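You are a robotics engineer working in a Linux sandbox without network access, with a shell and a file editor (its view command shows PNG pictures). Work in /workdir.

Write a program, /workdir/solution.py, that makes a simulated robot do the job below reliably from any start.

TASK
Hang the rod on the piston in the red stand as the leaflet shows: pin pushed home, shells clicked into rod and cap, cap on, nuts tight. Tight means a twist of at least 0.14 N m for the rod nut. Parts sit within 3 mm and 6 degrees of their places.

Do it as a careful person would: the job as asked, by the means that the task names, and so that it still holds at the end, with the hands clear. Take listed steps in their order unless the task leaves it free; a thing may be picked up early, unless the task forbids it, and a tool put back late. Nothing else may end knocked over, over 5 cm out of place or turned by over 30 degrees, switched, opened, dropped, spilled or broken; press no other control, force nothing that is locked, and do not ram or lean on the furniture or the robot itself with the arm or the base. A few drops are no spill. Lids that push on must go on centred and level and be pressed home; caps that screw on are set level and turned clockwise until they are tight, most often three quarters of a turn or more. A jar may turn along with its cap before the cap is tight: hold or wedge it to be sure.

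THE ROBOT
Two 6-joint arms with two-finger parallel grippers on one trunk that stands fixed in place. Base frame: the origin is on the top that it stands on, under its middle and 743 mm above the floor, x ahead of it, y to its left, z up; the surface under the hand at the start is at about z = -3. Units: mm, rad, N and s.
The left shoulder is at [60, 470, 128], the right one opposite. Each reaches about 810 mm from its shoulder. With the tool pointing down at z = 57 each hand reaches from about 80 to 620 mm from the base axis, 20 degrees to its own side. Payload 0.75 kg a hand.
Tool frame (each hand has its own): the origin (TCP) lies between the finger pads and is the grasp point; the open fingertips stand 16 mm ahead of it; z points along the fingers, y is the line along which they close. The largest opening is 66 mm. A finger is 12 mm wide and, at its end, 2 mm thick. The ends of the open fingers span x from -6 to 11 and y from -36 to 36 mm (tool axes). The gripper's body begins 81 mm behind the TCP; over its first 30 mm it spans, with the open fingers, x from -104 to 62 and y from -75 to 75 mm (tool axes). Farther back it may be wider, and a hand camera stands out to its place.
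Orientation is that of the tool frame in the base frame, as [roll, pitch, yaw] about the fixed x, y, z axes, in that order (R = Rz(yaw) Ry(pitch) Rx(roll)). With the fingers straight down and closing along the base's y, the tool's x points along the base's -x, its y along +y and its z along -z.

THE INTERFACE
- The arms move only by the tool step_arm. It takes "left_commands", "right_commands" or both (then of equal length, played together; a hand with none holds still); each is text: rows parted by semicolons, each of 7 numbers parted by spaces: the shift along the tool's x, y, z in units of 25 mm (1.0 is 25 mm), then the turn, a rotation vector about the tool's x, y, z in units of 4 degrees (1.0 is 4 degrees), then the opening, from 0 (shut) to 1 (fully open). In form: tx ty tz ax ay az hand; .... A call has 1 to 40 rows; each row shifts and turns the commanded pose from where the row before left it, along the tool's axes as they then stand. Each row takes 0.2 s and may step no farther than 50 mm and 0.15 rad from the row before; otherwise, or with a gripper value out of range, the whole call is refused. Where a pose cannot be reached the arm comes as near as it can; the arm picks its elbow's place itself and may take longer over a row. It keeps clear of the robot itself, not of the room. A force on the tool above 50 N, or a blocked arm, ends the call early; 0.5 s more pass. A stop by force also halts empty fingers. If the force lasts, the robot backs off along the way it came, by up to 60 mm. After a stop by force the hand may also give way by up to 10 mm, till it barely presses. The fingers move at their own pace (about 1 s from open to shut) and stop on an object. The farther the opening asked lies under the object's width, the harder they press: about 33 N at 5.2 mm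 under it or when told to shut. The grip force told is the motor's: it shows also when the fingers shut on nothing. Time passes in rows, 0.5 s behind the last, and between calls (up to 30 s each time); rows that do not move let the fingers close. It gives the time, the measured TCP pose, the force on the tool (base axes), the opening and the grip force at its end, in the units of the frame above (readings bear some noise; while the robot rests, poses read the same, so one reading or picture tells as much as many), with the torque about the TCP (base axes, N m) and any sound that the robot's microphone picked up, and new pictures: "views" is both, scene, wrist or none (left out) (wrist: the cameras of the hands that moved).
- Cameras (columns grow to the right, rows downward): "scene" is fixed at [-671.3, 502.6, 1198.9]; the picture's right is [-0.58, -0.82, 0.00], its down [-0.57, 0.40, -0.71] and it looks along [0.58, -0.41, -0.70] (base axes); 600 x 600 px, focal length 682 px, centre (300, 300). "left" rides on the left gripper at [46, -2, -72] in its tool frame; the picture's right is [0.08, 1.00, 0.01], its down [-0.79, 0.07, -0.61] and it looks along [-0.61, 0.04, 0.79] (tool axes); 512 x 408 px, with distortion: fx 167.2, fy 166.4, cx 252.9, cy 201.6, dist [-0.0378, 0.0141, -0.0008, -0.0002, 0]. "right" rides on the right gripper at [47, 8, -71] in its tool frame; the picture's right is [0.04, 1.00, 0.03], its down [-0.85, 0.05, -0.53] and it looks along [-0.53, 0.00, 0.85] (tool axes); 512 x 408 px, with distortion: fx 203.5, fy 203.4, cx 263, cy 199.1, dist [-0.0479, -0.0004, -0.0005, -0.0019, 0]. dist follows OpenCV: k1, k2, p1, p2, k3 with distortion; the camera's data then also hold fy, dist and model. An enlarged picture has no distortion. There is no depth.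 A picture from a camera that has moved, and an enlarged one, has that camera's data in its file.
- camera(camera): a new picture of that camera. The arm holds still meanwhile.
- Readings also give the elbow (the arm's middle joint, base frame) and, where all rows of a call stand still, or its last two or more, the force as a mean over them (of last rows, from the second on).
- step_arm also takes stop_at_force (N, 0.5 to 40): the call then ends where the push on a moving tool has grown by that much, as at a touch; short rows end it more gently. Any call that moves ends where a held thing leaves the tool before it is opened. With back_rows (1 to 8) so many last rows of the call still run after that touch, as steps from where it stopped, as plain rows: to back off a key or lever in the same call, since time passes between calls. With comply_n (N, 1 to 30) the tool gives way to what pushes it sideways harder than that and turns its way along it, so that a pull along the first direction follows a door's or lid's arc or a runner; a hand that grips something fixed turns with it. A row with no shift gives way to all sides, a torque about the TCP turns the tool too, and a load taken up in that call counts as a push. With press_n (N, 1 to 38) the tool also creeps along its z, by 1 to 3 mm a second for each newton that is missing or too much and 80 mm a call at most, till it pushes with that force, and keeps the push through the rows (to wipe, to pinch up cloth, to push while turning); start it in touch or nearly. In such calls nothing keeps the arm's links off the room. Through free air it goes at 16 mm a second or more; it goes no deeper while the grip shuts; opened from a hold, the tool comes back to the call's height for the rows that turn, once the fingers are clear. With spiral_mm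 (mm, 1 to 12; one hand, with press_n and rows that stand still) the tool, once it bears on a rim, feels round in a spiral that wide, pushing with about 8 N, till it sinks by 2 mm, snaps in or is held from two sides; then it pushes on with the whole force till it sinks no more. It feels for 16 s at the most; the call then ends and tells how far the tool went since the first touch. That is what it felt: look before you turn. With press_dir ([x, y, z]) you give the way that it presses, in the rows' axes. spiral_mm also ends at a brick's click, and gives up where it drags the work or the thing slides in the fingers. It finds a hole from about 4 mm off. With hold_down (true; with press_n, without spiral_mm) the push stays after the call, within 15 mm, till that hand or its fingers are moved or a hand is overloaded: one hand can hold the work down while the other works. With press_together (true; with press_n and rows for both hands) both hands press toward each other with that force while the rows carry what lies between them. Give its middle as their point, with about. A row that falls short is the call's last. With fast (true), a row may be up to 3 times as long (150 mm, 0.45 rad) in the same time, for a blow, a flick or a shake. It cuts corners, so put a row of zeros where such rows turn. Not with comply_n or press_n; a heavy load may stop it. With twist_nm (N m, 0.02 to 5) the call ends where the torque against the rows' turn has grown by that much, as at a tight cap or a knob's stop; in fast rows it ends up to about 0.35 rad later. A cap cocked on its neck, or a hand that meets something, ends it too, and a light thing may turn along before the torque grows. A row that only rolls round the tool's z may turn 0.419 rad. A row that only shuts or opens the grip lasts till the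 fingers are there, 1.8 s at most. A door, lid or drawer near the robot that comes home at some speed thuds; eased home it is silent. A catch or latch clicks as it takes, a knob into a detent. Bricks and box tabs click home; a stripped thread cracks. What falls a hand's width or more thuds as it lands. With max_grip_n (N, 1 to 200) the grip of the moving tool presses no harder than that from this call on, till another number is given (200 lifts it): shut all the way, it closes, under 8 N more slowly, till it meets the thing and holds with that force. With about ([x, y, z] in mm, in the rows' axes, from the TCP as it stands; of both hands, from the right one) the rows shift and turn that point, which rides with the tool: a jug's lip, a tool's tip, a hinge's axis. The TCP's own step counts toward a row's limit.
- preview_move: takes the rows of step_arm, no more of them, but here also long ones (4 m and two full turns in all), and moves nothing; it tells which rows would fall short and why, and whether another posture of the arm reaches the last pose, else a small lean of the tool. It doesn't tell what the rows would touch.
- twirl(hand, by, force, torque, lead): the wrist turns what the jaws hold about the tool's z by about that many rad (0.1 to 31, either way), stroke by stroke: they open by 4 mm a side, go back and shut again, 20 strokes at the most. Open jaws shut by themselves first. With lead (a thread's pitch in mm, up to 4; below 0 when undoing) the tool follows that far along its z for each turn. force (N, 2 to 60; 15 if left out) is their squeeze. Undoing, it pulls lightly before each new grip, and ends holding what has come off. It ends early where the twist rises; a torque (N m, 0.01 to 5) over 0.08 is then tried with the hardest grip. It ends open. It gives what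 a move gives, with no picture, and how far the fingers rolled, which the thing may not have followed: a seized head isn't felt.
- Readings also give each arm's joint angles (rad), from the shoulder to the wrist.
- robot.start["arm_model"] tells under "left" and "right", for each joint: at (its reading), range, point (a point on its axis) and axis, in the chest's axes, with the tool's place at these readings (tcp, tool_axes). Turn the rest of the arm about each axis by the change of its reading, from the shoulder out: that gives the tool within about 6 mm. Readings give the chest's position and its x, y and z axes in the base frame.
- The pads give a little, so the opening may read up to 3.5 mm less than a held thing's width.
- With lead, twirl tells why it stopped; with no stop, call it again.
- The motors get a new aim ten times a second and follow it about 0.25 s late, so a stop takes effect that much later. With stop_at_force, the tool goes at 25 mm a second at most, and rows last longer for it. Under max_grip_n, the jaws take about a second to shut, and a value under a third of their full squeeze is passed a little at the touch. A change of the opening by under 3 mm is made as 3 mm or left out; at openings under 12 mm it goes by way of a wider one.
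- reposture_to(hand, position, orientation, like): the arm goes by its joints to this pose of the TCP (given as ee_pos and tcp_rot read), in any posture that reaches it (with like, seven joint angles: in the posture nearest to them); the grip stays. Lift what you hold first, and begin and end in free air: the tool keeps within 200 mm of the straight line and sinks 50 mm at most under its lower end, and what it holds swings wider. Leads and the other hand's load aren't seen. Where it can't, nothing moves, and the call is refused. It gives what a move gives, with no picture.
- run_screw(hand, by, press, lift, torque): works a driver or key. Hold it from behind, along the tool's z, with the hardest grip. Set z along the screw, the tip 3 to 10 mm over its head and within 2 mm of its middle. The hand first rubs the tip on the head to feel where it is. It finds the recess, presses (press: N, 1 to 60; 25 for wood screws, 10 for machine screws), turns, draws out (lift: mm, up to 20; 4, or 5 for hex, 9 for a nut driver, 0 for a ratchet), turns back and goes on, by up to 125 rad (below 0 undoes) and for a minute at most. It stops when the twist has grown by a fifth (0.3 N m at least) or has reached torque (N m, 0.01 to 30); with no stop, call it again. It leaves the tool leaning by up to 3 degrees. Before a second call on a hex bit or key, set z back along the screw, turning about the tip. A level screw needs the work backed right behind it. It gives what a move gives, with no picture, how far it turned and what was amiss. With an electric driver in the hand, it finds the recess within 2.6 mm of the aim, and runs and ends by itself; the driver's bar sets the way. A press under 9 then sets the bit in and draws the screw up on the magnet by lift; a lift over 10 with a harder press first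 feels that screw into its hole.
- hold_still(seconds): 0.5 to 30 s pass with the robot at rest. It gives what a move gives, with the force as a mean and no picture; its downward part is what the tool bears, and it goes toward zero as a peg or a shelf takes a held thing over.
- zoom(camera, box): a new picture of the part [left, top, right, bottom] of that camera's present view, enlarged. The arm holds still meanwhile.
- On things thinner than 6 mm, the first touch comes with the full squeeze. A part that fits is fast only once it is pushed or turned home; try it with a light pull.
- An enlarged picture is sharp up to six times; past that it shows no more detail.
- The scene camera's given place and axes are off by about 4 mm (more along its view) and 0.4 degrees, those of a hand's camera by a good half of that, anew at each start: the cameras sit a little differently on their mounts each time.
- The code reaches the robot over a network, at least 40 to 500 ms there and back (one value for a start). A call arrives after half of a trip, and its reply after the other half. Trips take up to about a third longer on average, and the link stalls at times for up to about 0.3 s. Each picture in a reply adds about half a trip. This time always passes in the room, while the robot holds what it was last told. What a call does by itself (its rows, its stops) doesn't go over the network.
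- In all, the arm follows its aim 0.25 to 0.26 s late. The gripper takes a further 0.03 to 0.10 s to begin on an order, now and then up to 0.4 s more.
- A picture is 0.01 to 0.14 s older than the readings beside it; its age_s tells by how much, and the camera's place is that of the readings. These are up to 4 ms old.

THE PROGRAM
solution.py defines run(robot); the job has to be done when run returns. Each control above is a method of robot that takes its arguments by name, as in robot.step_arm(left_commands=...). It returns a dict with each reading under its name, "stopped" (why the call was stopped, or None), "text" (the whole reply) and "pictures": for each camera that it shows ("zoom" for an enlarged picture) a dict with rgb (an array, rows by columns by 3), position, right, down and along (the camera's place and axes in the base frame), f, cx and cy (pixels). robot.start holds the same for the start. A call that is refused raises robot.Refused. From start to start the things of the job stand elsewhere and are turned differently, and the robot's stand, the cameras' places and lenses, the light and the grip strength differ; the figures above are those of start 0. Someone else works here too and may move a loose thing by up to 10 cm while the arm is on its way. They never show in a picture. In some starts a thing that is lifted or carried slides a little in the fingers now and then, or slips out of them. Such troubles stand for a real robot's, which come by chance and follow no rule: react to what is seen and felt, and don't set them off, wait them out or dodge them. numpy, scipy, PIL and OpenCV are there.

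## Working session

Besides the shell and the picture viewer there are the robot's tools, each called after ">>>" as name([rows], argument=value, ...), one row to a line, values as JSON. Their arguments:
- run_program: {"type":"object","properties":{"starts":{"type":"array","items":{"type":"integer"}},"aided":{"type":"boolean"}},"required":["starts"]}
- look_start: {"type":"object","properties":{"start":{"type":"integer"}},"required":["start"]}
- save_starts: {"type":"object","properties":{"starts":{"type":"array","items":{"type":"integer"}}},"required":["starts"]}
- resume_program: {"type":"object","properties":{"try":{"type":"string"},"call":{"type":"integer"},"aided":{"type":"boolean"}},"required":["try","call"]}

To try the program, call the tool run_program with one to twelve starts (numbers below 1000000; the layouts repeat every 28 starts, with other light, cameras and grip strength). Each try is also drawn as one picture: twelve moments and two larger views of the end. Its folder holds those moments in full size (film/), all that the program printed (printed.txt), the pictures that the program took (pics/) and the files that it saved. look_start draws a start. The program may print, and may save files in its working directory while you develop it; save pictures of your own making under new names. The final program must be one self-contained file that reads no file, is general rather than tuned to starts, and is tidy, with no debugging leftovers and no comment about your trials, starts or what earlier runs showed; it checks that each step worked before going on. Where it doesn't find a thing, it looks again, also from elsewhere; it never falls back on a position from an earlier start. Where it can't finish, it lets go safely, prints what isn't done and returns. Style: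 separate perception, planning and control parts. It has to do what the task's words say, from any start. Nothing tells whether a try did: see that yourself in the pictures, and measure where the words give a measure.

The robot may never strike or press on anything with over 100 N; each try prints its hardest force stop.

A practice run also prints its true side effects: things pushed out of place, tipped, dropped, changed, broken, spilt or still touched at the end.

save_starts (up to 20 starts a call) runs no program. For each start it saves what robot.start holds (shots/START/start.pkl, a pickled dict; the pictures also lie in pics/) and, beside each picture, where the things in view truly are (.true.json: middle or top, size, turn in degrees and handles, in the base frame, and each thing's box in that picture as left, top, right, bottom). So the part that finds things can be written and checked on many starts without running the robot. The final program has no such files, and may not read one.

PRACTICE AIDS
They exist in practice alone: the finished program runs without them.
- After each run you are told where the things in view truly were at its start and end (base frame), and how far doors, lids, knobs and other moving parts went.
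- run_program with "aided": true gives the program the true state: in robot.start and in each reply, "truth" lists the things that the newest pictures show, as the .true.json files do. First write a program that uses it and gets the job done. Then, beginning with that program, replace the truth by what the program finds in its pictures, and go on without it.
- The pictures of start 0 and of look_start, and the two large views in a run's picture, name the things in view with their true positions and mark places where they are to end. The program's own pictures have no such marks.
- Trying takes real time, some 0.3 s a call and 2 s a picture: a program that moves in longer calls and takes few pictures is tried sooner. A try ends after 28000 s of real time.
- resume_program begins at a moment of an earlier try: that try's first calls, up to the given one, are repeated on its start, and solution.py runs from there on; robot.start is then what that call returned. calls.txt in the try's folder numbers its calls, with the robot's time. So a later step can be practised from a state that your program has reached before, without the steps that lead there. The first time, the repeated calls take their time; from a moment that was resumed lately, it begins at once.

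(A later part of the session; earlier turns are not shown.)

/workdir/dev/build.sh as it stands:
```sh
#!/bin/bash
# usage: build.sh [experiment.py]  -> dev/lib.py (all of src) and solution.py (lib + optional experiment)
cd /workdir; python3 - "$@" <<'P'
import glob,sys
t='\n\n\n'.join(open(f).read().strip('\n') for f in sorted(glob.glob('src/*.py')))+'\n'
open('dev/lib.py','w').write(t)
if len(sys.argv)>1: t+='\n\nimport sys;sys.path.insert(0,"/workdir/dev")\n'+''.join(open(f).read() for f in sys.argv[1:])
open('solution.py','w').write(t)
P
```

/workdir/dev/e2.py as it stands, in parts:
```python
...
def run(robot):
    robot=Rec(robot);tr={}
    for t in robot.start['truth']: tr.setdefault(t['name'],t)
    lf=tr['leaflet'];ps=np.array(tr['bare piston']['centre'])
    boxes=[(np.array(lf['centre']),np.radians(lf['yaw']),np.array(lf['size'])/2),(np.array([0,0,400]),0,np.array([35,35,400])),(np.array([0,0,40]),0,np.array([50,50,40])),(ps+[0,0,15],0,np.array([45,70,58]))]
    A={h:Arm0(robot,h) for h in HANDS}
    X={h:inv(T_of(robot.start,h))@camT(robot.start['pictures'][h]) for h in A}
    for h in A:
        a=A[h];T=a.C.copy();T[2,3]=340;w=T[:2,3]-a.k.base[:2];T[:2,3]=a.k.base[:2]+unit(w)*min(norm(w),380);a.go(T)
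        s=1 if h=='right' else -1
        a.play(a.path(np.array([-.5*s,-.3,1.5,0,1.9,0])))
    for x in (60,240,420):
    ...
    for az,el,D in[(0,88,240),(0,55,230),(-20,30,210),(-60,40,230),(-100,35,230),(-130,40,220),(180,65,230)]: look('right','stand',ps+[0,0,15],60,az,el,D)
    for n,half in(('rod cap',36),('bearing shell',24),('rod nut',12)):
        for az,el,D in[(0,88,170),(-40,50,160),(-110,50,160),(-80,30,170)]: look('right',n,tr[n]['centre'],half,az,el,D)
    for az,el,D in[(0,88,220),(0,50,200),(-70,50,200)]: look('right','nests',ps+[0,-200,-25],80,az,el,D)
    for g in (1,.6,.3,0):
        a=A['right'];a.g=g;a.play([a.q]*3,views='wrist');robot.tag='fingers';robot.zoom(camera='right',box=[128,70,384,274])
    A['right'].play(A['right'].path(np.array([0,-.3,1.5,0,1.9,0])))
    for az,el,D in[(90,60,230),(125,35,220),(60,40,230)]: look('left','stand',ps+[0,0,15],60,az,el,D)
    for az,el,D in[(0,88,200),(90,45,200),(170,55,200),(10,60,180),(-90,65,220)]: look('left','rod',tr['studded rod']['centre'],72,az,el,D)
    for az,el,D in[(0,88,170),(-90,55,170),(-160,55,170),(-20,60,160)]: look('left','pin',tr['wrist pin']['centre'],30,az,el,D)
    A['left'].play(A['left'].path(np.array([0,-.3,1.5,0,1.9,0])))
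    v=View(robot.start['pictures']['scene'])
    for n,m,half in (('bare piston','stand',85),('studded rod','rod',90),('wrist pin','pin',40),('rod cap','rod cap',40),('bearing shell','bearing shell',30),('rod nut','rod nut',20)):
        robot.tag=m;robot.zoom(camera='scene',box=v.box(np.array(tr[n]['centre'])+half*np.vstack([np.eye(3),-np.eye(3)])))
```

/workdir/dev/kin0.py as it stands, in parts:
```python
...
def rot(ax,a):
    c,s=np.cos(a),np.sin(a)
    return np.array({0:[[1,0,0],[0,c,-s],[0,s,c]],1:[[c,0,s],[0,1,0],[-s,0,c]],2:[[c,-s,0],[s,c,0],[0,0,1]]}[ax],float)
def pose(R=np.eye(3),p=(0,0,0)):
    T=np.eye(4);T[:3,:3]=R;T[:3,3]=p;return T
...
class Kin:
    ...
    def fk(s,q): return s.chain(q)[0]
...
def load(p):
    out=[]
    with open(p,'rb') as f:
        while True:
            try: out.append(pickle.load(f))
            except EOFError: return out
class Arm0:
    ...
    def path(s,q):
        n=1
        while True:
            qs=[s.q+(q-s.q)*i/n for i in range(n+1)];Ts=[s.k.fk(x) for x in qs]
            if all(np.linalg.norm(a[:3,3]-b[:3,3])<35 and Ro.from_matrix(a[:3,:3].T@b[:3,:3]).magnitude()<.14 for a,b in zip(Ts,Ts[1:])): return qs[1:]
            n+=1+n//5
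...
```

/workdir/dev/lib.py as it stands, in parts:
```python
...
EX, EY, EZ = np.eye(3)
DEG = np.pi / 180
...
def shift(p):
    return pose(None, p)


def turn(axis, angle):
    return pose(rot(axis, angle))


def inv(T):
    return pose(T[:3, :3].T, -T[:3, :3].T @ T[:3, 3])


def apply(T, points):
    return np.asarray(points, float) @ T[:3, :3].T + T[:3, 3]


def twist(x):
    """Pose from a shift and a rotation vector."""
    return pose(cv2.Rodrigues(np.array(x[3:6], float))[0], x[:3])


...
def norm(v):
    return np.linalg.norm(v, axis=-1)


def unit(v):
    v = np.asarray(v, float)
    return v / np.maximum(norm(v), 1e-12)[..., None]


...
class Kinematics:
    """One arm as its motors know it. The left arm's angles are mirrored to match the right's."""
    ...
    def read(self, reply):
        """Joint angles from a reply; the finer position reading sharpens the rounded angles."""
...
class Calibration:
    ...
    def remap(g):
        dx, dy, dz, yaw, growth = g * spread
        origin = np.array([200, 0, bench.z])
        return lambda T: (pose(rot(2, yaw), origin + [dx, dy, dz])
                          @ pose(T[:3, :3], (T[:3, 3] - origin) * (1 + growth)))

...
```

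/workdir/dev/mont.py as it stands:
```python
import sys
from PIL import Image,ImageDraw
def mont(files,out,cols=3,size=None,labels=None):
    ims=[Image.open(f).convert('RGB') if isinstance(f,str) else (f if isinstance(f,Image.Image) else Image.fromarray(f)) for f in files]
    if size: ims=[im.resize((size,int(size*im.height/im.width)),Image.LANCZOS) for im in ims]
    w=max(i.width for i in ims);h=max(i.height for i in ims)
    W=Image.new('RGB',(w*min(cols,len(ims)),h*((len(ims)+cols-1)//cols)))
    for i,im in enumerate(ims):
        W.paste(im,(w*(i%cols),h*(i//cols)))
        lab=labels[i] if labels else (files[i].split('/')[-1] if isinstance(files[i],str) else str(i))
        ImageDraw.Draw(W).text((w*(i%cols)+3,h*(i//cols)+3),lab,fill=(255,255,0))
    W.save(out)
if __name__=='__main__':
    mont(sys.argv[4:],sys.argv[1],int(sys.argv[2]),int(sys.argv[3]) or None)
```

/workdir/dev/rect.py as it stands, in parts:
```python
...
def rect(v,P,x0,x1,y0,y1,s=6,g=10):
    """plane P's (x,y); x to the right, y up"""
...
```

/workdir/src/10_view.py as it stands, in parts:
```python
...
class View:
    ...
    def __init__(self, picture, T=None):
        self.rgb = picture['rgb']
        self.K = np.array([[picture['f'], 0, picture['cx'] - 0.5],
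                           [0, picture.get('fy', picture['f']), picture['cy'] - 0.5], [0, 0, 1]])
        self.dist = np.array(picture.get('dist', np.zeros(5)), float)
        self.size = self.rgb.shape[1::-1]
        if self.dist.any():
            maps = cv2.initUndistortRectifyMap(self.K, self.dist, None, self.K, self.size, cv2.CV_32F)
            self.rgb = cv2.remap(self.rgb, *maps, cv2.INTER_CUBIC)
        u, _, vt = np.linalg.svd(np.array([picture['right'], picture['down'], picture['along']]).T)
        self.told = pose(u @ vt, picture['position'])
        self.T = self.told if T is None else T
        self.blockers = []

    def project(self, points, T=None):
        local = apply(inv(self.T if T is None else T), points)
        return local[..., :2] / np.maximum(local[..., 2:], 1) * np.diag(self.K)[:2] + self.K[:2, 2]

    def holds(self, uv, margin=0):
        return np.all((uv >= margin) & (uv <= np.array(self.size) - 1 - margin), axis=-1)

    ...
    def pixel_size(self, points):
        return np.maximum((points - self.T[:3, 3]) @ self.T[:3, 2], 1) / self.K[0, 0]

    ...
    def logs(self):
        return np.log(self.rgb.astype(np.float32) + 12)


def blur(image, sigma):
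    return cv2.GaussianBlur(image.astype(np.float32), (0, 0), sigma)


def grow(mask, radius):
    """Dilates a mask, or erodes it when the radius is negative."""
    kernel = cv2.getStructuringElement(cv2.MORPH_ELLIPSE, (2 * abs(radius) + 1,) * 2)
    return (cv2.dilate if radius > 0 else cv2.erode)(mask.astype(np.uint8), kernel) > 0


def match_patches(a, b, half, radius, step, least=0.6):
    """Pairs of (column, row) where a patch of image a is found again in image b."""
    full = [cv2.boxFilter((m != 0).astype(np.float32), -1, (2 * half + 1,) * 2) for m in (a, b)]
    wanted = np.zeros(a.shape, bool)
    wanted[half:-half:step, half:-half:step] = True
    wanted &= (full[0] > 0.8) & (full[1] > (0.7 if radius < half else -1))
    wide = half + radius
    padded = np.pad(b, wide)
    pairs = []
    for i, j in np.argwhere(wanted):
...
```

View /workdir/view/a.png

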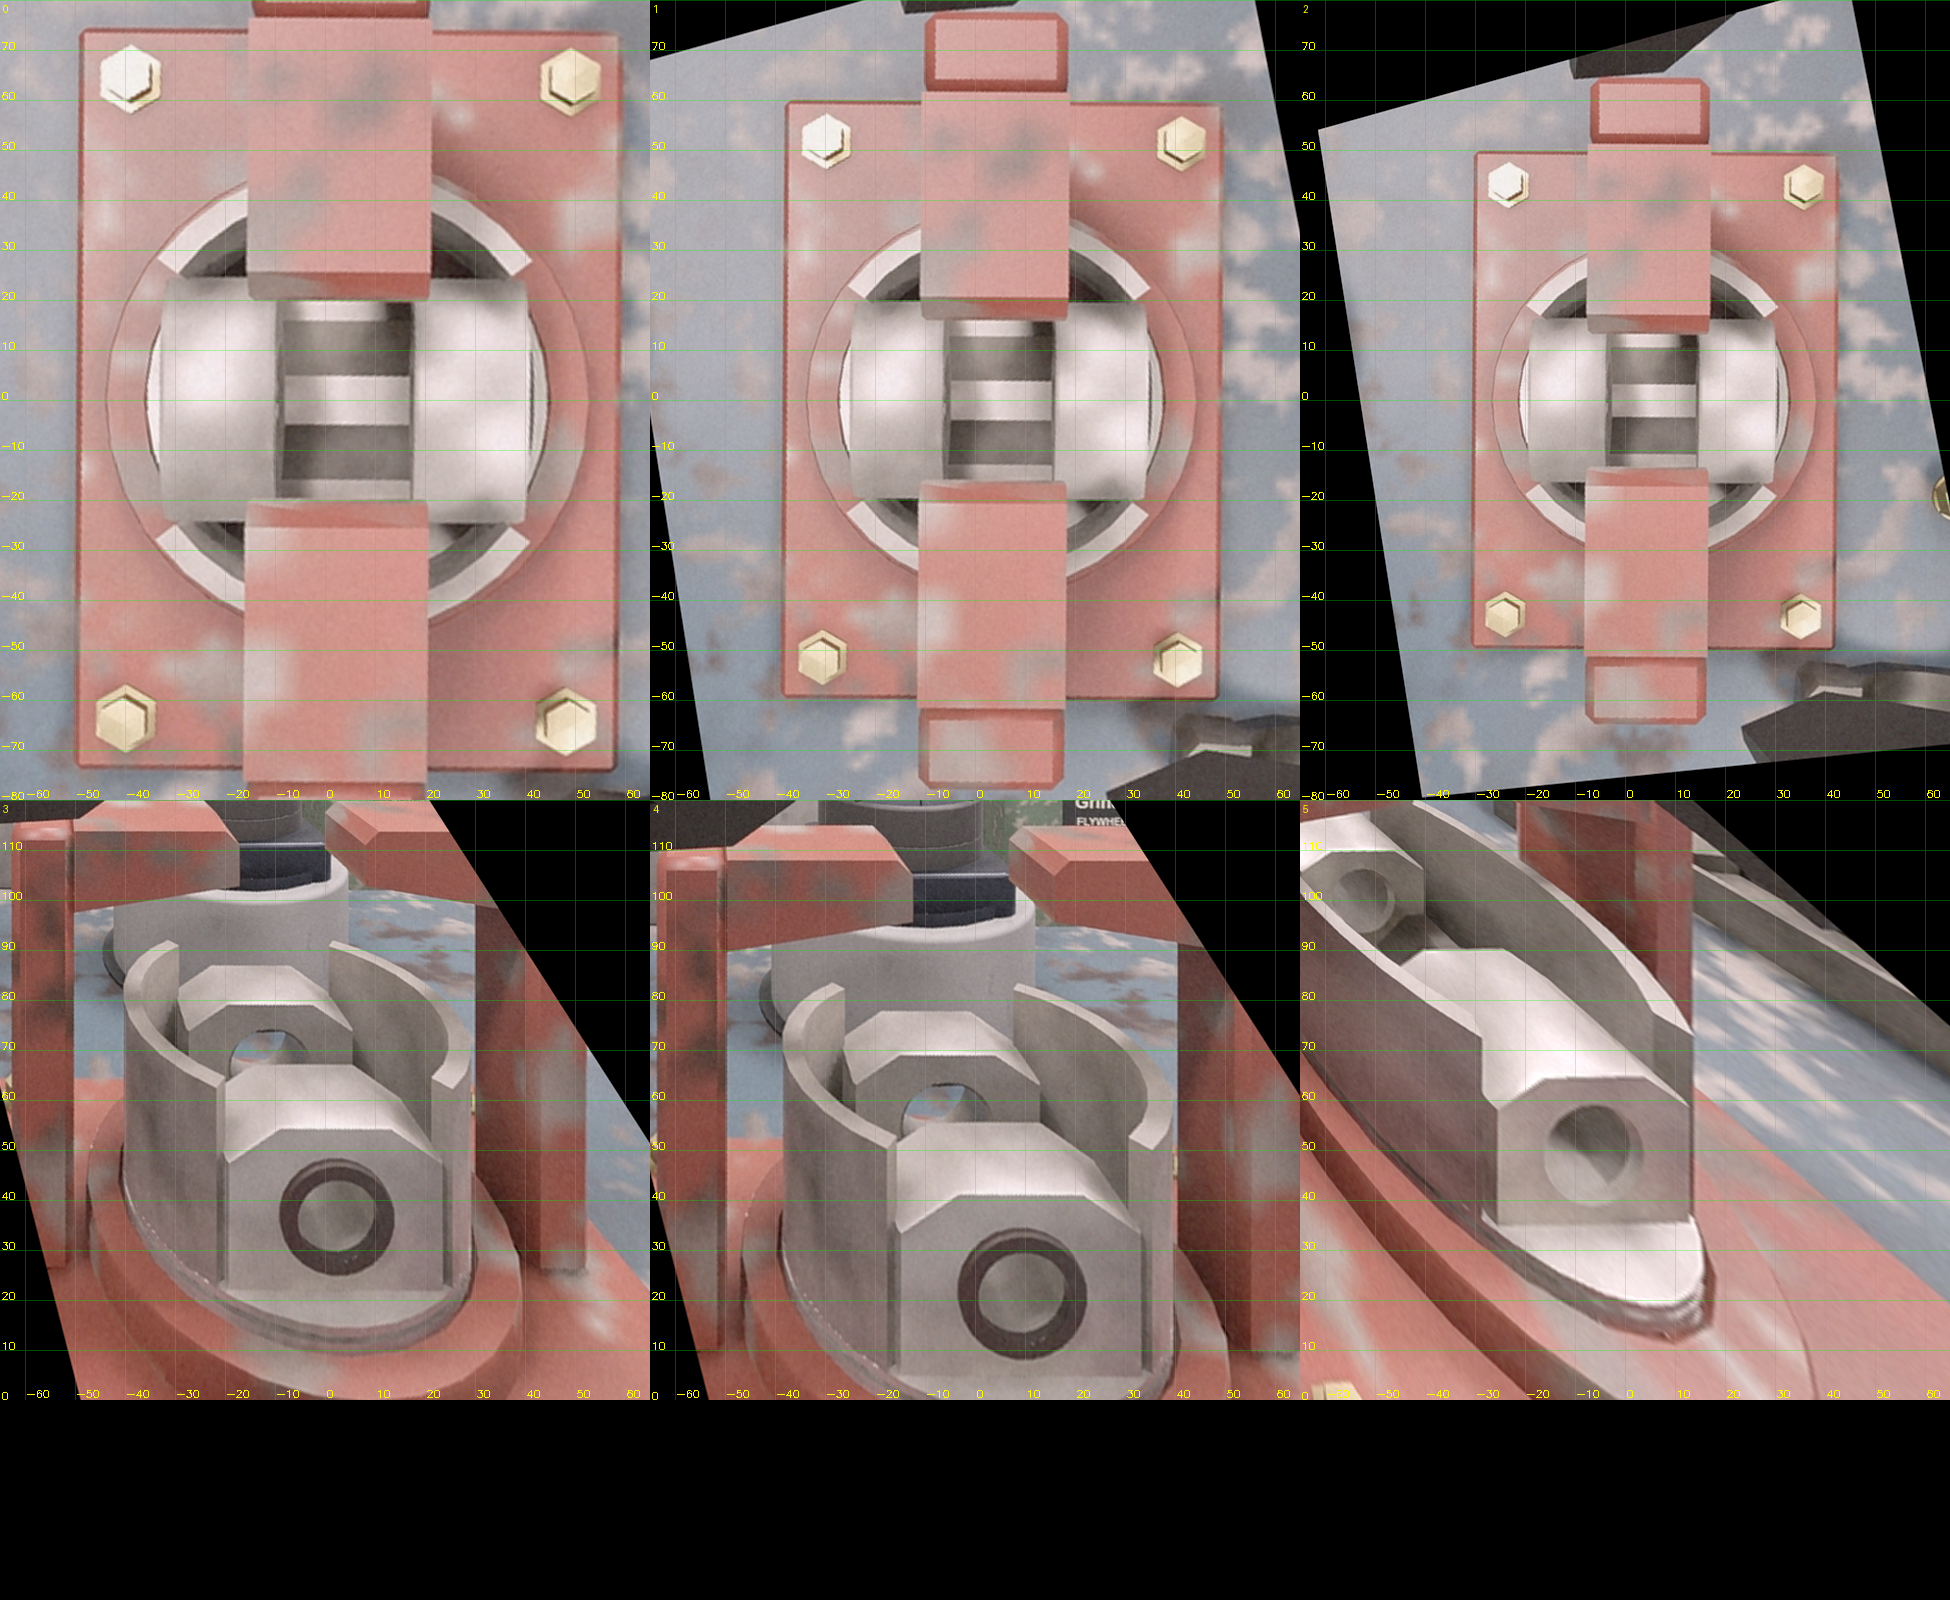

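```bash
cd /workdir && python3 - <<'E'
import sys;sys.path.insert(0,'/workdir/dev')
from rect import *
from kin0 import load
np.set_printoptions(precision=1,suppress=True,linewidth=200)
L=load('runs/009_start15/log.pkl')
for i in (70,72,74,76): print(i,[l for l in L[i][3]['text'].split('\n') if not l.startswith(('left_','right_','chest'))], L[i][3]['right_ee_pos'],Kinematics('right',L[0][3]).fk(L[i][1][1])[:3,3])
print(L[70][3].keys())
B,C,Z,tr=pickle.load(open('runs/009_start15/geo.pkl','rb'))
YZ=pose(np.array([[0,0,1],[1,0,0],[0,1,0.]]))
ims=[]
S=pose(rot(2,5*DEG),[182,152,B.z+21.5]);ims+=[rect(Z['rod'][i],S,-90,90,-45,45,5.4) for i in (0,5,3,4)]
mont(ims,'view/b.png',2);ims=[]
ims+=[rect(Z['pin'][0],pose(rot(2,-2*DEG),[153,292,B.z+22]),-40,40,-40,40,8,5)]
S=pose(rot(2,83*DEG),[228,-123,B.z+31.3]);ims+=[rect(Z['rod cap'][0],S,-40,40,-40,40,8,5),rect(Z['rod cap'][3],S@shift([-10,0,0])@YZ,-42,38,-50,30,8,5)]
ims+=[rect(Z['bearing shell'][0],pose(rot(2,-163*DEG),[295,-262,B.z+23]),-33,33,-33,33,9.6,5)]
ims+=[rect(Z['rod nut'][0],pose(rot(2,0),[56,-311,B.z+12]),-13,13,-13,13,24,2)]
mont(ims,'view/a.png',3)
E
```

```text
70 ['t: 152.6', "right hand out of reach, approached as far as the arm can: row 9 (row 9: the arm would meet the robot's body; short by 2.0 mm and 0.07 rad)", "right joints allow a turn about the tool's z of: [0.0, -1.222]"] [93.7, -335.7, 62.3] [ 107.6 -340.3   57.7]
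72 ['t: 154.0', "right hand out of reach, approached as far as the arm can: row 1 (row 1: the arm would meet the robot's body; short by 17.0 mm and 0.122 rad)", "right joints allow a turn about the tool's z of: [0.0, -1.222]"] [93.6, -335.5, 62.3] [  53.3 -357.8   69.1]
74 ['t: 157.3', "right joints allow a turn about the tool's z of: [0.873, -0.175]"] [118.5, -345.2, 47.5] [  76.1 -378.3   60.1]
76 ['t: 158.9', "right hand out of reach, approached as far as the arm can: row 2 (row 2: the arm would meet the robot's body; short by 8.0 mm and 0.105 rad)", "right joints allow a turn about the tool's z of: [0.873, 0.0]"] [127.5, -351.9, 51.5] [ 140.8 -231.1  151.4]
dict_keys(['stopped', 'text', 't', 'left_ee_pos', 'left_tcp_rot', 'left_wrist_force', 'left_wrist_torque', 'left_width', 'left_finger_force', 'left_joint angles', 'left_elbow', 'right_ee_pos', 'right_tcp_rot', 'right_wrist_force', 'right_wrist_torque', 'right_width', 'right_finger_force', 'right_joint angles', 'right_elbow', 'right hand out of reach, approached as far as the arm can', "right joints allow a turn about the tool's z of", 'chest position', 'chest axes', 'truth', 'pictures'])
```

View /workdir/view/b.png

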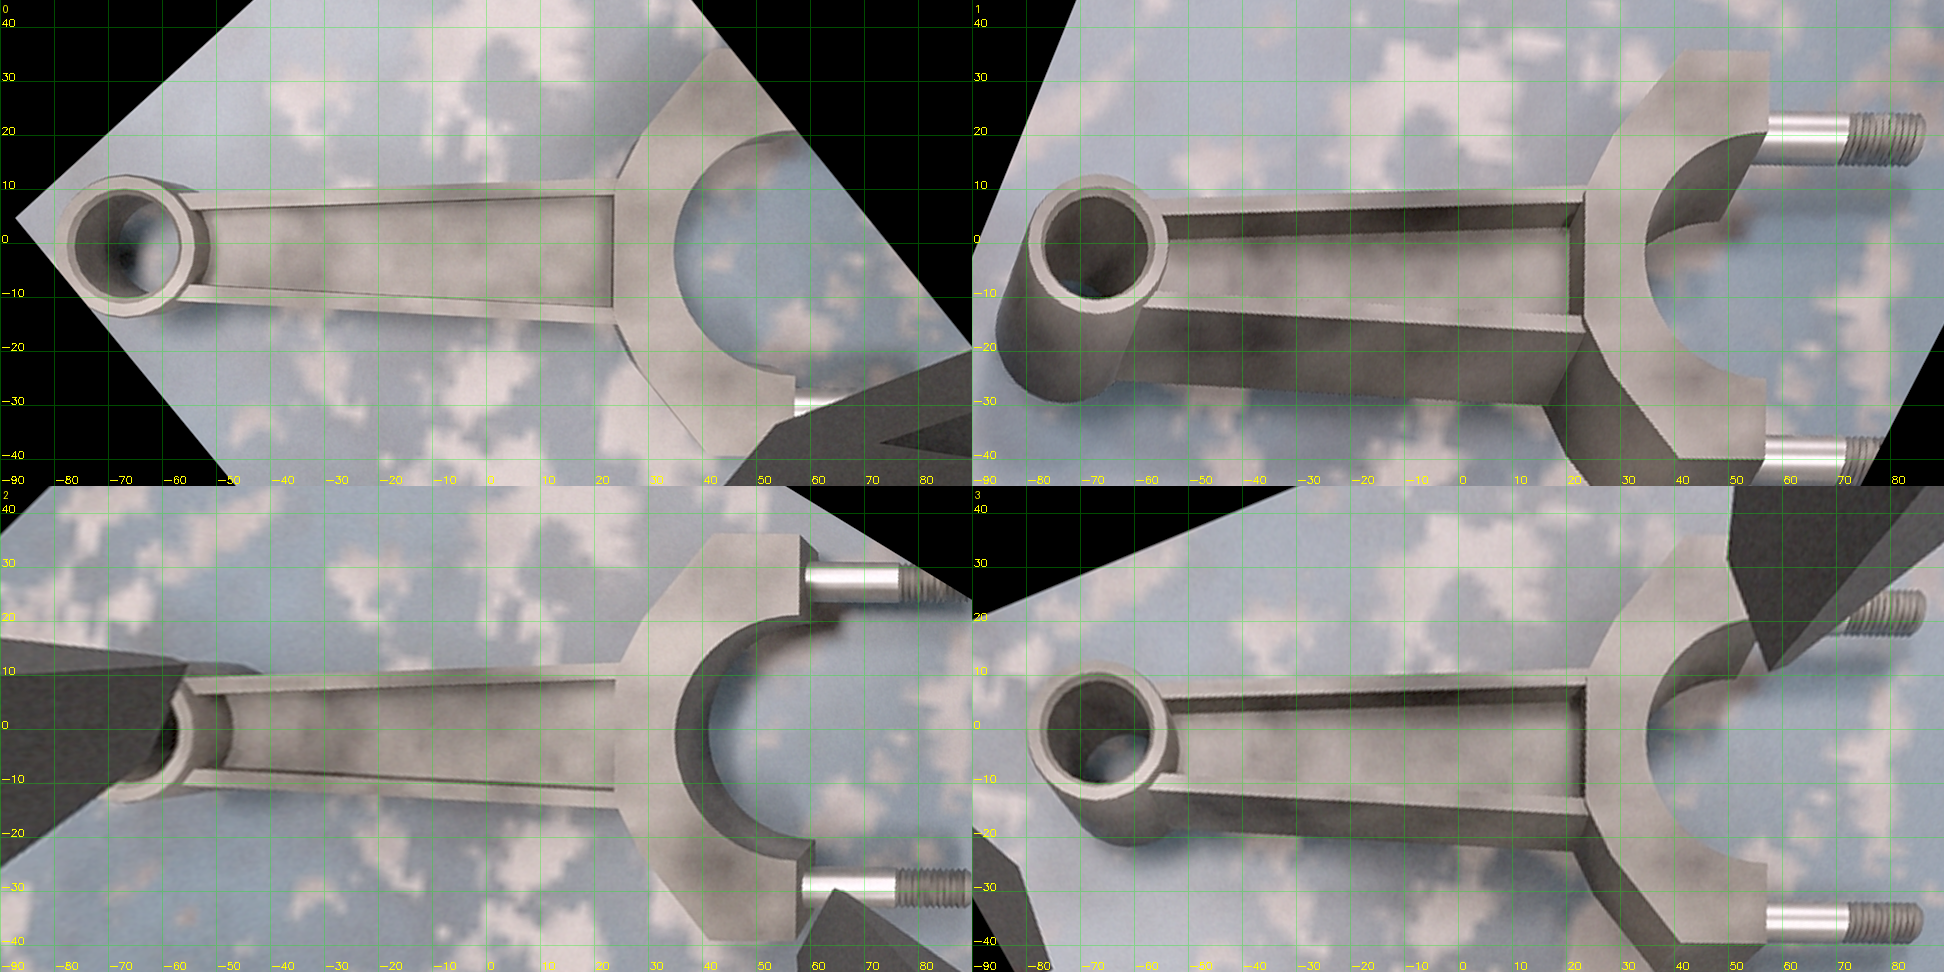

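View /workdir/view/a.png

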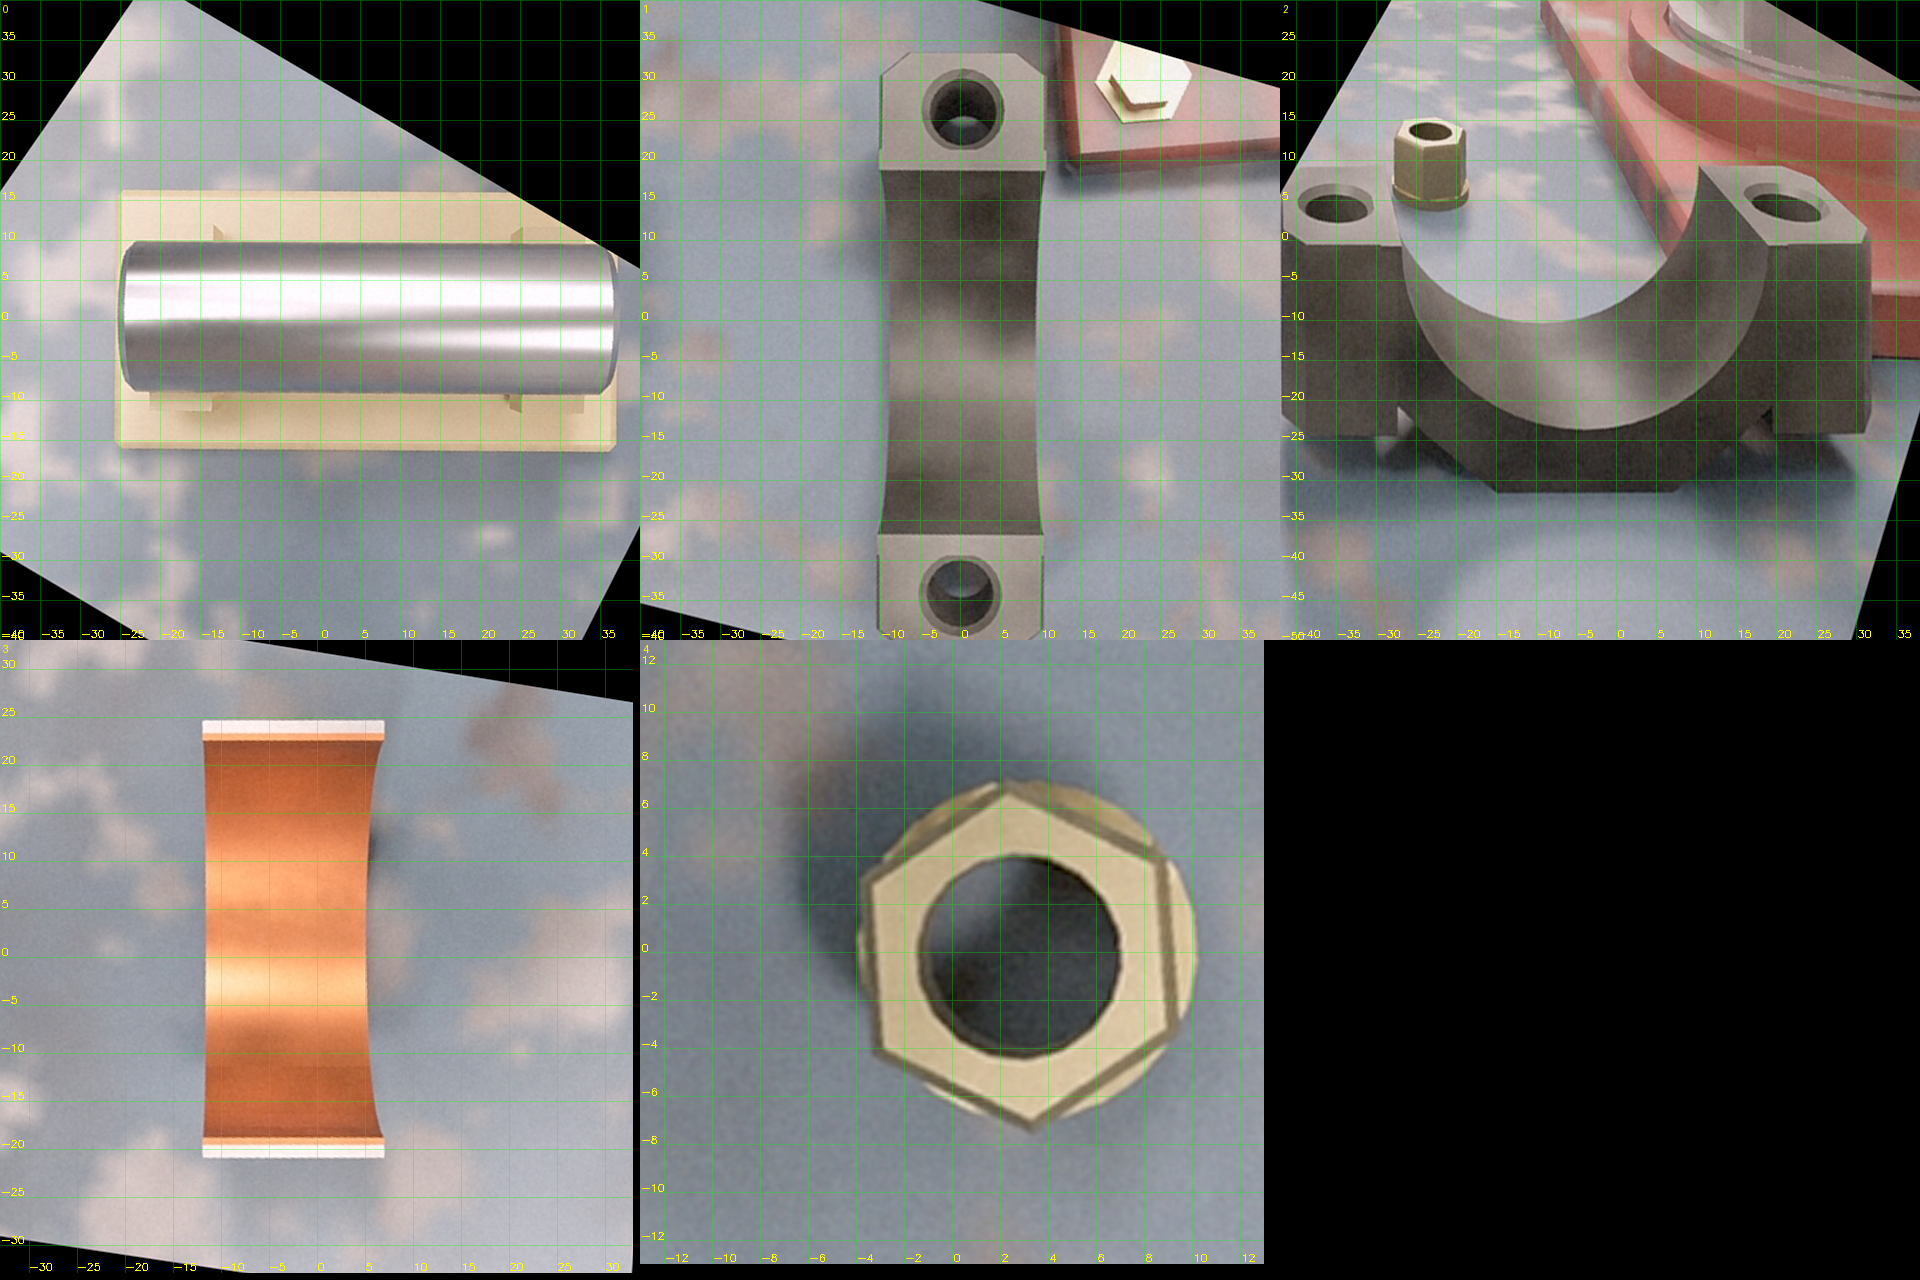

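```bash
cd /workdir
cat > src/11_shapes.py <<'E'
def arc(radius, start=0, end=360, centre=(0, 0)):
    """Points on a circle between two angles in degrees."""
    n = int(abs(end - start) / (15 if radius < 15 else 7.5))
    angles = np.linspace(start, end, n + 1)[:n if abs(end - start) == 360 else None] * DEG
    return list(radius * np.column_stack([np.cos(angles), np.sin(angles)]) + centre)


def hexagon(radius, centre=(0, 0)):
    return arc(radius, centre=centre)[2::4]


def oblong(u0, u1, v0, v1):
    return [(u0, v0), (u1, v0), (u1, v1), (u0, v1)]


def mirrored(half):
    """An outline made of one half and its mirror image."""
    return half + [(-u, v) for u, v in half[::-1] if abs(u) > 1e-6]


def edge_points(a, b, left, right):
    """Rows of (point, direction, the normals of both faces) along an edge."""
    n = int(norm(b - a) / 2.017) + 1
    rows = np.tile([a, unit(b - a), left, right], (n, 1, 1))
    rows[:, 0] += np.outer((np.arange(n) + 0.5) / n, b - a)
    return rows


class Prism:
    """An outline with holes, drawn out along the x (0), y (1) or z (2) axis."""

    def __init__(self, axis, span, *loops):
        self.axes = np.roll(np.eye(3), -1 - axis, axis=0)
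        loops = [np.array(loop, float) for loop in loops]
        self.low, self.high = np.r_[loops[0].min(0), min(span)], np.r_[loops[0].max(0), max(span)]
        inside = np.zeros(((self.high - self.low)[1::-1] * 4).astype(int) + 6, np.uint8)
        cv2.fillPoly(inside, [np.round((loop - self.low[:2]) * 4 + 2).astype(np.int32) for loop in loops], 1)
        self.inside = grow(inside, -2)
        edges = []
        for i, loop in enumerate(loops):
            if (cv2.contourArea(loop.astype(np.float32), True) > 0) != (i == 0):
                loop = loop[::-1]
            below, above = (np.column_stack([loop, np.full(len(loop), z)]) for z in sorted(span))
            sides = unit(np.cross(below - np.roll(below, 1, axis=0), EZ))
            for j in range(len(loop)):
                edges += [edge_points(below[j - 1], below[j], sides[j], -EZ),
                          edge_points(above[j - 1], above[j], sides[j], EZ),
                          edge_points(below[j - 1], above[j - 1], sides[j - 1], sides[j])]
        self.edges = np.concatenate(edges) @ self.axes

    def blocks(self, points, eye):
        """Which points this solid hides from the eye."""
        points, eye = points @ self.axes.T, self.axes @ eye
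        sight = eye - points + 1e-9
        ends = np.stack([self.low + 0.2 - points, self.high - 0.2 - points]) / sight
        enter, leave = np.maximum(ends.min(0).max(1), 0), np.minimum(ends.max(0).min(1), 1)
        hit = enter < leave
        t = np.linspace(enter[hit], leave[hit], 24)[..., None]
        cells = ((points[hit, :2] + t * sight[hit, :2] - self.low[:2]) * 4 + 2.5).astype(int)
        hit[hit] = self.inside[cells[..., 1], cells[..., 0]].any(0)
        return hit


class Hull:
    """The convex solid round some points."""

    def __init__(self, points):
        hull = ConvexHull(points)
        self.planes = hull.equations
        normals = self.planes[:, :3]
        self.edges = np.concatenate([
            edge_points(*hull.points[np.delete(hull.simplices[i], k)], normals[i], normals[j])
            for (i, k), j in np.ndenumerate(hull.neighbors) if i < j and normals[i] @ normals[j] < 0.9999])

    def blocks(self, points, eye):
        near, far = (p @ self.planes[:, :3].T + self.planes[:, 3] + 0.2 for p in (points, eye))
        t = near / (near - far + 1e-9)
        return np.where(near > far, t, 0).max(1, initial=0) < np.where(near > far, 1, t).min(1, initial=1)


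class Shape:
    """Solids that make up one body."""

    def __init__(self, *solids):
        self.solids = solids
        self.edges = np.concatenate([s.edges for s in solids])
        self.crease = np.sum(self.edges[:, 2] * self.edges[:, 3], axis=1) < 0.85
        self.low, self.high = self.edges[:, 0].min(0), self.edges[:, 0].max(0)
        self.corners = np.array(list(itertools.product(*zip(self.low, self.high))))
        self.middle = (self.low + self.high) / 2

    def blocks(self, points, eye):
        return np.any([s.blocks(points, eye) for s in self.solids], axis=0)

    def seen(self, view, T, most=400):
        """The edge points and their directions that a view shows of this body at pose T."""
        eye = apply(inv(T), view.T[:3, 3])
        facing = np.einsum('nij,nj->ni', self.edges[:, 2:], eye - self.edges[:, 0]) > 0
        edges = self.edges[np.where(self.crease, facing.any(1), facing[:, 0] != facing[:, 1])]
        edges = edges[view.holds(view.project(apply(T, edges[:, 0])), 3)]
        edges = edges[::len(edges) // (2 * most) + 1]
        hidden = self.blocks(edges[:, 0], eye) | view.hidden(apply(T, edges[:, 0]))
        return edges[~hidden, 0], edges[~hidden, 1]
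E
cat > src/12_edges.py <<'E'
class EdgeSearch:
    """Contours that a view shows near a body's edges, and how those edges move with the body's pose."""

    def __init__(self, view, shape, T, size, doubt):
        """doubt is a square root of the covariance of the body's shift, turn and size."""
        points, tangents = shape.seen(view, T)
        arms = (points - shape.middle) * size
        world = apply(T, shape.middle + arms)
        self.uv = view.project(world)
        lens = np.stack([view.project(world + 0.01 * axis) - self.uv for axis in T[:3, :3].T], axis=2) / 0.01
        along = np.einsum('nij,nj->ni', lens, tangents)
        self.normals = unit(along) @ np.array([[0, 1], [-1, 0]])
        across = np.einsum('ni,nij->nj', self.normals, lens)
        self.J = np.column_stack([across, np.cross(arms, across), np.sum(arms * across, axis=1)])
        self.pixel = view.pixel_size(apply(T, shape.middle))
        self.length = norm(along) * self.pixel
        self.count = len(points)
        if self.count:
            self.find_contours(view, int(np.clip(2.5 * norm(self.J @ doubt).mean() + 1 / self.pixel, 3, 70)) + 2)

    def find_contours(self, view, reach):
        """Keeps the four best contours across each edge point: their offsets in pixels and their strengths."""
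        steps = np.arange(-reach, reach + 1)
        grid = (self.uv[:, None] + steps[:, None] * self.normals[:, None]).astype(np.float32)
        field = cv2.remap(view.contours(), grid, None, cv2.INTER_LINEAR)
        u, v = self.normals.T[..., None]
        profile = np.sqrt(np.maximum(field[..., 0] * (u * u - v * v) + field[..., 1] * 2 * u * v, 0))
        a, b, c = profile[:, :-2], profile[:, 1:-1], profile[:, 2:]
        peaks = np.where((b > a) & (b >= c), b, 0)
        best = np.argsort(-peaks * np.exp(-(steps[1:-1] / reach) ** 2), axis=1)[:, :4]
        offsets = steps[1:-1] + np.clip((c - a) / np.maximum(4 * b - 2 * a - 2 * c, 1e-6), -0.5, 0.5)
        self.offsets, peaks = np.take_along_axis(offsets, best, 1), np.take_along_axis(peaks, best, 1)
        self.strengths = peaks ** 2 / (peaks ** 2 + 1) * (0.6 + 0.4 * peaks / (peaks + 4))

    def support(self, moves, width):
        """How well each contour suits edges moved by so many pixels."""
        return self.strengths * np.exp(-0.5 * ((self.offsets - moves[..., None]) / width) ** 2)

    def rate(self, trials, width):
        """Summed support for many small changes of pose."""
        table = self.support(np.arange(-80, 81)[:, None], max(width / self.pixel, 1)).max(-1) * self.length
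        rows = np.clip(trials @ self.J.T + 80.5, 0, 160).astype(int)
        return table[rows, np.arange(self.count)].sum(1)


class Fit:
    """The pose at which a body's edges lie on the contours of some views.

    The spread gives the doubt in the first guess: three shifts and three turns, along the body's
    axes and about its middle, and its size. The score is the share of edges that were found.
    """

    def __init__(self, shape, views, T, spread, slack=0.3):
        self.shape, self.views, self.slack = shape, views, slack
        self.guess, self.spread = T, np.r_[spread, 1e-5][:7]
        self.x, self.doubt = np.zeros(7), np.diag(self.spread)
        self.T, self.size, self.score, self.count, self.searches = T, 1., 0., 0, []
        for stage in (self.explore, self.explore, self.refine, self.refine):
            searches = [EdgeSearch(v, shape, self.T, self.size, self.doubt) for v in views]
            self.searches = [s for s in searches if s.count >= 8]
            if not self.searches:
                return
            self.x = self.x + stage()
            self.T = T @ shift(shape.middle) @ twist(self.x) @ shift(-shape.middle)
            self.size = 1 + self.x[6]

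    def explore(self):
        """Random search that closes in on the best supported pose."""
        random = np.random.default_rng(0)
        mean, root = np.zeros(7), self.doubt
        for _ in range(4):
            trials = mean + random.standard_normal((300, 7)) @ root.T
            width = max(0.3 * np.mean([norm(s.J @ root).mean() * s.pixel for s in self.searches]), self.slack)
            merit = sum(s.rate(trials, width) for s in self.searches) / sum(s.length.sum() for s in self.searches)
            best = trials[np.argsort(0.004 * norm((self.x + trials) / self.spread) ** 2 - merit)[:20]]
            mean = np.average(best, axis=0, weights=1 / np.arange(1, 21))
            root = np.linalg.cholesky(np.cov(best.T) * 0.8 + root @ root.T * 0.06)
        self.doubt = np.linalg.cholesky(root @ root.T + self.doubt @ self.doubt.T * 0.04)
        return mean

    def refine(self):
        """Least squares on the nearest contours. Each view may slide by the slack in its own pose."""
        n = 7 + 2 * len(self.searches)
        prior = 1 / np.r_[self.spread, np.repeat([self.slack / s.pixel for s in self.searches], 2)] ** 2
        step = np.zeros(n)
        for width in (2.5, 2.5, 1.8, 1.3, 1, 1):
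            H, g, found = np.diag(prior), -prior * np.pad(self.x, (0, n - 7)), 0
            for i, s in enumerate(self.searches):
                J = np.pad(s.J, ((0, 0), (0, n - 7)))
                J[:, 7 + 2 * i:9 + 2 * i] = s.normals
                noise = np.hypot(0.6, 0.12 / s.pixel)
                support = s.support(J @ step, width * noise)
                offsets = s.offsets[np.arange(s.count), support.argmax(1)]
                s.found = support.max(1) * s.length
                weighted = J.T * s.found * min(1, 60 / s.count) / noise ** 2
                H, g, found = H + weighted @ J, g + weighted @ offsets, found + s.found.sum()
            step = np.linalg.solve(H, g)
        self.count = sum(s.length.sum() for s in self.searches)
        self.score = found / self.count
        self.doubt = np.linalg.cholesky(np.linalg.inv(H)[:7, :7])
        return step[:7]
E
python3 - <<'E'
s=open('src/10_view.py').read()
s=s.replace('''        self.blockers = []
''','''        self.blockers = []
        self.cache = {}
''')
s=s.replace('''        return np.log(self.rgb.astype(np.float32) + 12)
''','''        return np.log(self.rgb.astype(np.float32) + 12)

    def contours(self):
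        """Squared colour gradients as doubled-angle vectors; grain alone stays below one."""
        if 'contours' not in self.cache:
            image = blur(np.sqrt(self.rgb + np.float32(10)), 0.8)
            gx, gy = cv2.Sobel(image, -1, 1, 0), cv2.Sobel(image, -1, 0, 1)
            field = blur(np.dstack([(gx * gx - gy * gy).sum(2), 2 * (gx * gy).sum(2)]), 0.6)
            self.cache['contours'] = field / np.float32(np.clip(12 * np.percentile(norm(field[::4, ::4]), 30), 1, 8))
        return self.cache['contours']

    def hidden(self, points):
        """Which points lie behind the bodies, given as (shape, pose), that stand in this view's way."""
        hidden = np.zeros(len(points), bool)
        eye = self.T[:3, 3]
        sight = unit(points - eye)
        for shape, T in self.blockers:
            near = norm(np.cross(sight, apply(T, shape.middle) - eye)) < norm(shape.high - shape.middle)
            if near.any():
                hidden[near] |= shape.blocks(apply(inv(T), points[near]), apply(inv(T), eye))
        return hidden
''')
open('src/10_view.py','w').write(s)
E
cat > dev/models0.py <<'E'
M={}
M['stand']='''Shape(
    Prism(2, (0, 10.9), oblong(-54.2, 54.2, -74.3, 74.3)),
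    Prism(2, (12.1, 24.2), arc(45.3), arc(38.4)),
    Prism(0, (30.3, 31.8), arc(11.5, centre=(0, 41.4)), arc(7.4, centre=(0, 41.4))),
    *[solid for s in (-1, 1) for solid in (
        Prism(0, (11.7 * s, 30.3 * s), mirrored([(20.7, 27.1), (20.7, 51.3), (10.1, 57.6)]), arc(10.8, centre=(0, 41.4))),
        Prism(2, (27.1, 66.6), arc(37.9, 37.5 * s, (180 - 37.5) * s) + arc(33.9, (180 - 37.5) * s, 37.5 * s)),
        Prism(0, (-12.05, 12.05), [(s * y, z) for y, z in ((51.5, 88.1), (51.5, 104.2), (17.2, 104.2), (13.5, 100.1), (13.5, 94.1))]),
        Prism(2, (12.1, 103.1), oblong(-11.9, 11.9, 52.1 * s, 64.2 * s)),
        *[Prism(2, (13.3, 16.9), hexagon(4.6, (x, 63.6 * s))) for x in (-44.1, 44.1)])])'''
M['rod']='''Shape(
    Prism(0, (-11.1, 11.1), arc(13.1), arc(10.9)),
    Prism(0, (-10.4, 10.4), mirrored([(13.3, 90.2), (22.1, 95.5), (37.8, 108.1), (37.8, 124.2)] + arc(22.7, 0, -90, (0, 124.2)))),
    Prism(0, (-2.5, 2.5), mirrored([(6.8, 11), (10.3, 90.2)])),
    *[solid for s in (-1, 1) for solid in (
        Prism(0, (-8.5, 8.5), [(6.8 * s, 11), (9.6 * s, 9), (13.3 * s, 90.2), (10.3 * s, 90.2)]),
        Prism(2, (124.2, 141.2), arc(3.7, centre=(0, 30.3 * s))),
        Prism(2, (141.2, 156.8), arc(3.75, centre=(0, 30.3 * s))))])'''
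M['pin']='''Shape(Prism(0, (-29.1, 29.1), arc(9.4)), Prism(0, (-30.2, 30.2), arc(8.3), arc(5.2)))'''
M['rod cap']='''Shape(
    Prism(0, (-10.4, 10.4), mirrored([(11.1, -31.3), (23.5, -20.5), (25, 0)] + arc(22.7, 0, -90))),
    *[Prism(2, (-24.1, 0), mirrored([(10.2, 23 * s), (10.2, 34.8 * s), (6.3, 37.7 * s)]), arc(4.3, centre=(0, 30.3 * s))) for s in (-1, 1)])'''
M['bearing shell']='''Shape(Prism(0, (-9.5, 9.5), arc(22.8, 0, -180) + arc(20.7, -180, 0)))'''
M['rod nut']='''Shape(Prism(2, (1.5, 11.6), hexagon(7.5), arc(4.15)), Prism(2, (0, 1.5), arc(7.6), arc(4.15)))'''
E
cat > dev/dims.py <<'E'
import sys,re,time;sys.path.insert(0,'/workdir/dev')
from rect import *
from models0 import M
np.set_printoptions(precision=2,suppress=True,linewidth=200)
def draw(v,sh,T,size=1,s=1.3):
    im=cv2.resize((255*(v.rgb/255.)**.7).astype(np.uint8),None,fx=s,fy=s,interpolation=cv2.INTER_CUBIC)
    e=EdgeSearch(v,sh,T,size,np.eye(7)*1e-4)
    if e.count:
        ok=e.support(np.zeros(e.count),np.hypot(.6,.25/e.pixel)).max(1)
        for (u,w),n,o in zip((e.uv+.5)*s-.5,e.normals,ok):
            cv2.line(im,(int((u-2*n[1])*16),int((w+2*n[0])*16)),(int((u+2*n[1])*16),int((w-2*n[0])*16)),(0,255,0) if o>.4 else (255,0,255),1,cv2.LINE_AA,4)
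    return im
def guess(name,tr,z):
    n={'stand':'bare piston','rod':'studded rod','pin':'wrist pin'}.get(name,name);t=[t for t in tr if t['name']==n][0];c=np.array(t['centre']);a=t['yaw']*DEG
    k=[t for t in tr if t['name']=='studded rod'][0]['size'][2]/171
    if name=='stand': return pose(rot(2,a+np.pi),[*c[:2],z]),k
    if name=='rod': return pose(rot(2,a+np.pi),[*c[:2],z+11*k])@turn(1,np.pi/2)@shift([0,0,-72*k]),k
    if name=='pin': return pose(rot(2,a+np.pi/2),[*c[:2],z+22*k]),k
    return pose(rot(2,a),[*c[:2],z+k*{'rod cap':31.3,'bearing shell':22.8,'rod nut':0}[name]]),k
if __name__=='__main__':
  B,C,Z,tr=pickle.load(open(sys.argv[1]+'/geo.pkl','rb'));ims=[]
  for name in sys.argv[2:]:
    V=Z[name]
    for v in V: v.cache={}
    src=M[name];lits=sorted(set(re.findall(r'\d+\.\d+',src)),key=float);T,k=guess(name,tr,B.z)
    p0=np.array([float(l)*(1 if l=='37.5' else k) for l in lits]);p=p0.copy()
    mk=lambda p:eval(re.sub(r'\d+\.\d+',lambda m:repr(float(p[lits.index(m.group())])),src))
    t=time.time();f=Fit(mk(p),V,T,[4,4,4,.02,.02,.03,.01]);print(name,'k',k,'score %.2f'%f.score,f.x,'t %.2f'%(time.time()-t));T=f.T
    sl=np.zeros((len(V),2))
    for width in (3,2.5,2,1.5,1.2,1,1):
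        sh=mk(p);dP=[]
        for i in range(len(p)):
            e=mk(p+1e-6*np.eye(len(p))[i]).edges;dP.append((e[:,0]-sh.edges[:,0])/1e-6 if len(e)==len(sh.edges) else 0*sh.edges[:,0])
        dP=np.array(dP);from scipy.spatial import cKDTree;tree=cKDTree(sh.edges[:,0]);n=6+len(p)+2*len(V)
        pr=1/np.r_[[3]*3,[.02]*3,[1.]*len(p),[1.]*2*len(V)]**2;H=np.diag(pr);g=-pr*np.r_[np.zeros(6),p-p0,np.zeros(2*len(V))]
        if name in('stand','rod nut'): H[2,2]+=1e3;g[2]+=1e3*(B.z-T[2,3])
        for i,v in enumerate(V):
            s=EdgeSearch(v,sh,T,1,np.diag([.5,.5,.5,0,0,0,0]));idx=tree.query(sh.seen(v,T)[0])[1]
            J=np.zeros((s.count,n));J[:,:6]=s.J[:,:6];J[:,6:6+len(p)]=np.einsum('pnj,nj->np',dP[:,idx],s.J[:,:3]);J[:,6+len(p)+2*i:8+len(p)+2*i]=s.normals
            no=np.hypot(.6,.12/s.pixel);su=s.support(s.normals@sl[i],width*no);W=J.T*su.max(1)*s.length/no**2;H+=W@J;g+=W@s.offsets[np.arange(s.count),su.argmax(1)]
        x=np.linalg.solve(H,g);T=T@shift(sh.middle)@twist(x)@shift(-sh.middle);p=p+x[6:6+len(p)];sl=x[6+len(p):].reshape(-1,2)
    sd=np.sqrt(np.diag(np.linalg.inv(H)))[6:]
    print('  ',' '.join('%s>%.2f%s'%(l,x/k,'?' if s>.15 else '') for l,x,s in zip(lits,p,sd)));print('   z',T[2,3]-B.z,'up',T[2,:3]*100,'slide',np.abs(sl).max())
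    ims+=[draw(v,mk(p),T)[:533,:666] for v in V[:9 if len(sys.argv)<4 else 3]]
  mont(ims[:9],'view/a.png',3)
E
bash dev/build.sh; python3 dev/dims.py runs/009_start15 stand
```

```text
stand k 1.0 score 0.23 [ 4.36  0.06 -0.88 -0.    0.01 -0.01  0.  ] t 0.69
   4.6>5.07 7.4>7.44 10.1>10.45 10.8>10.75 10.9>10.01 11.5>10.84 11.7>11.70 11.9>11.90 12.05>12.17 12.1>10.61 13.3>12.85 13.5>13.97 16.9>17.14 17.2>17.25 20.7>20.84 24.2>22.17 27.1>26.68 30.3>30.89 31.8>32.19 33.9>33.72 37.5>37.50? 37.9>37.89 38.4>38.84 41.4>41.45 44.1>43.84 45.3>46.24 51.3>51.33 51.5>51.66 52.1>51.83 54.2>54.71 57.6>57.86 63.6>63.75 64.2>63.61 66.6>65.26 74.3>74.61 88.1>87.70? 94.1>93.16? 100.1>99.96? 103.1>102.99 104.2>103.03
   z 0.03445573878700481 up [ -0.01   0.08 100.  ] slide 1.6498557181532962
```

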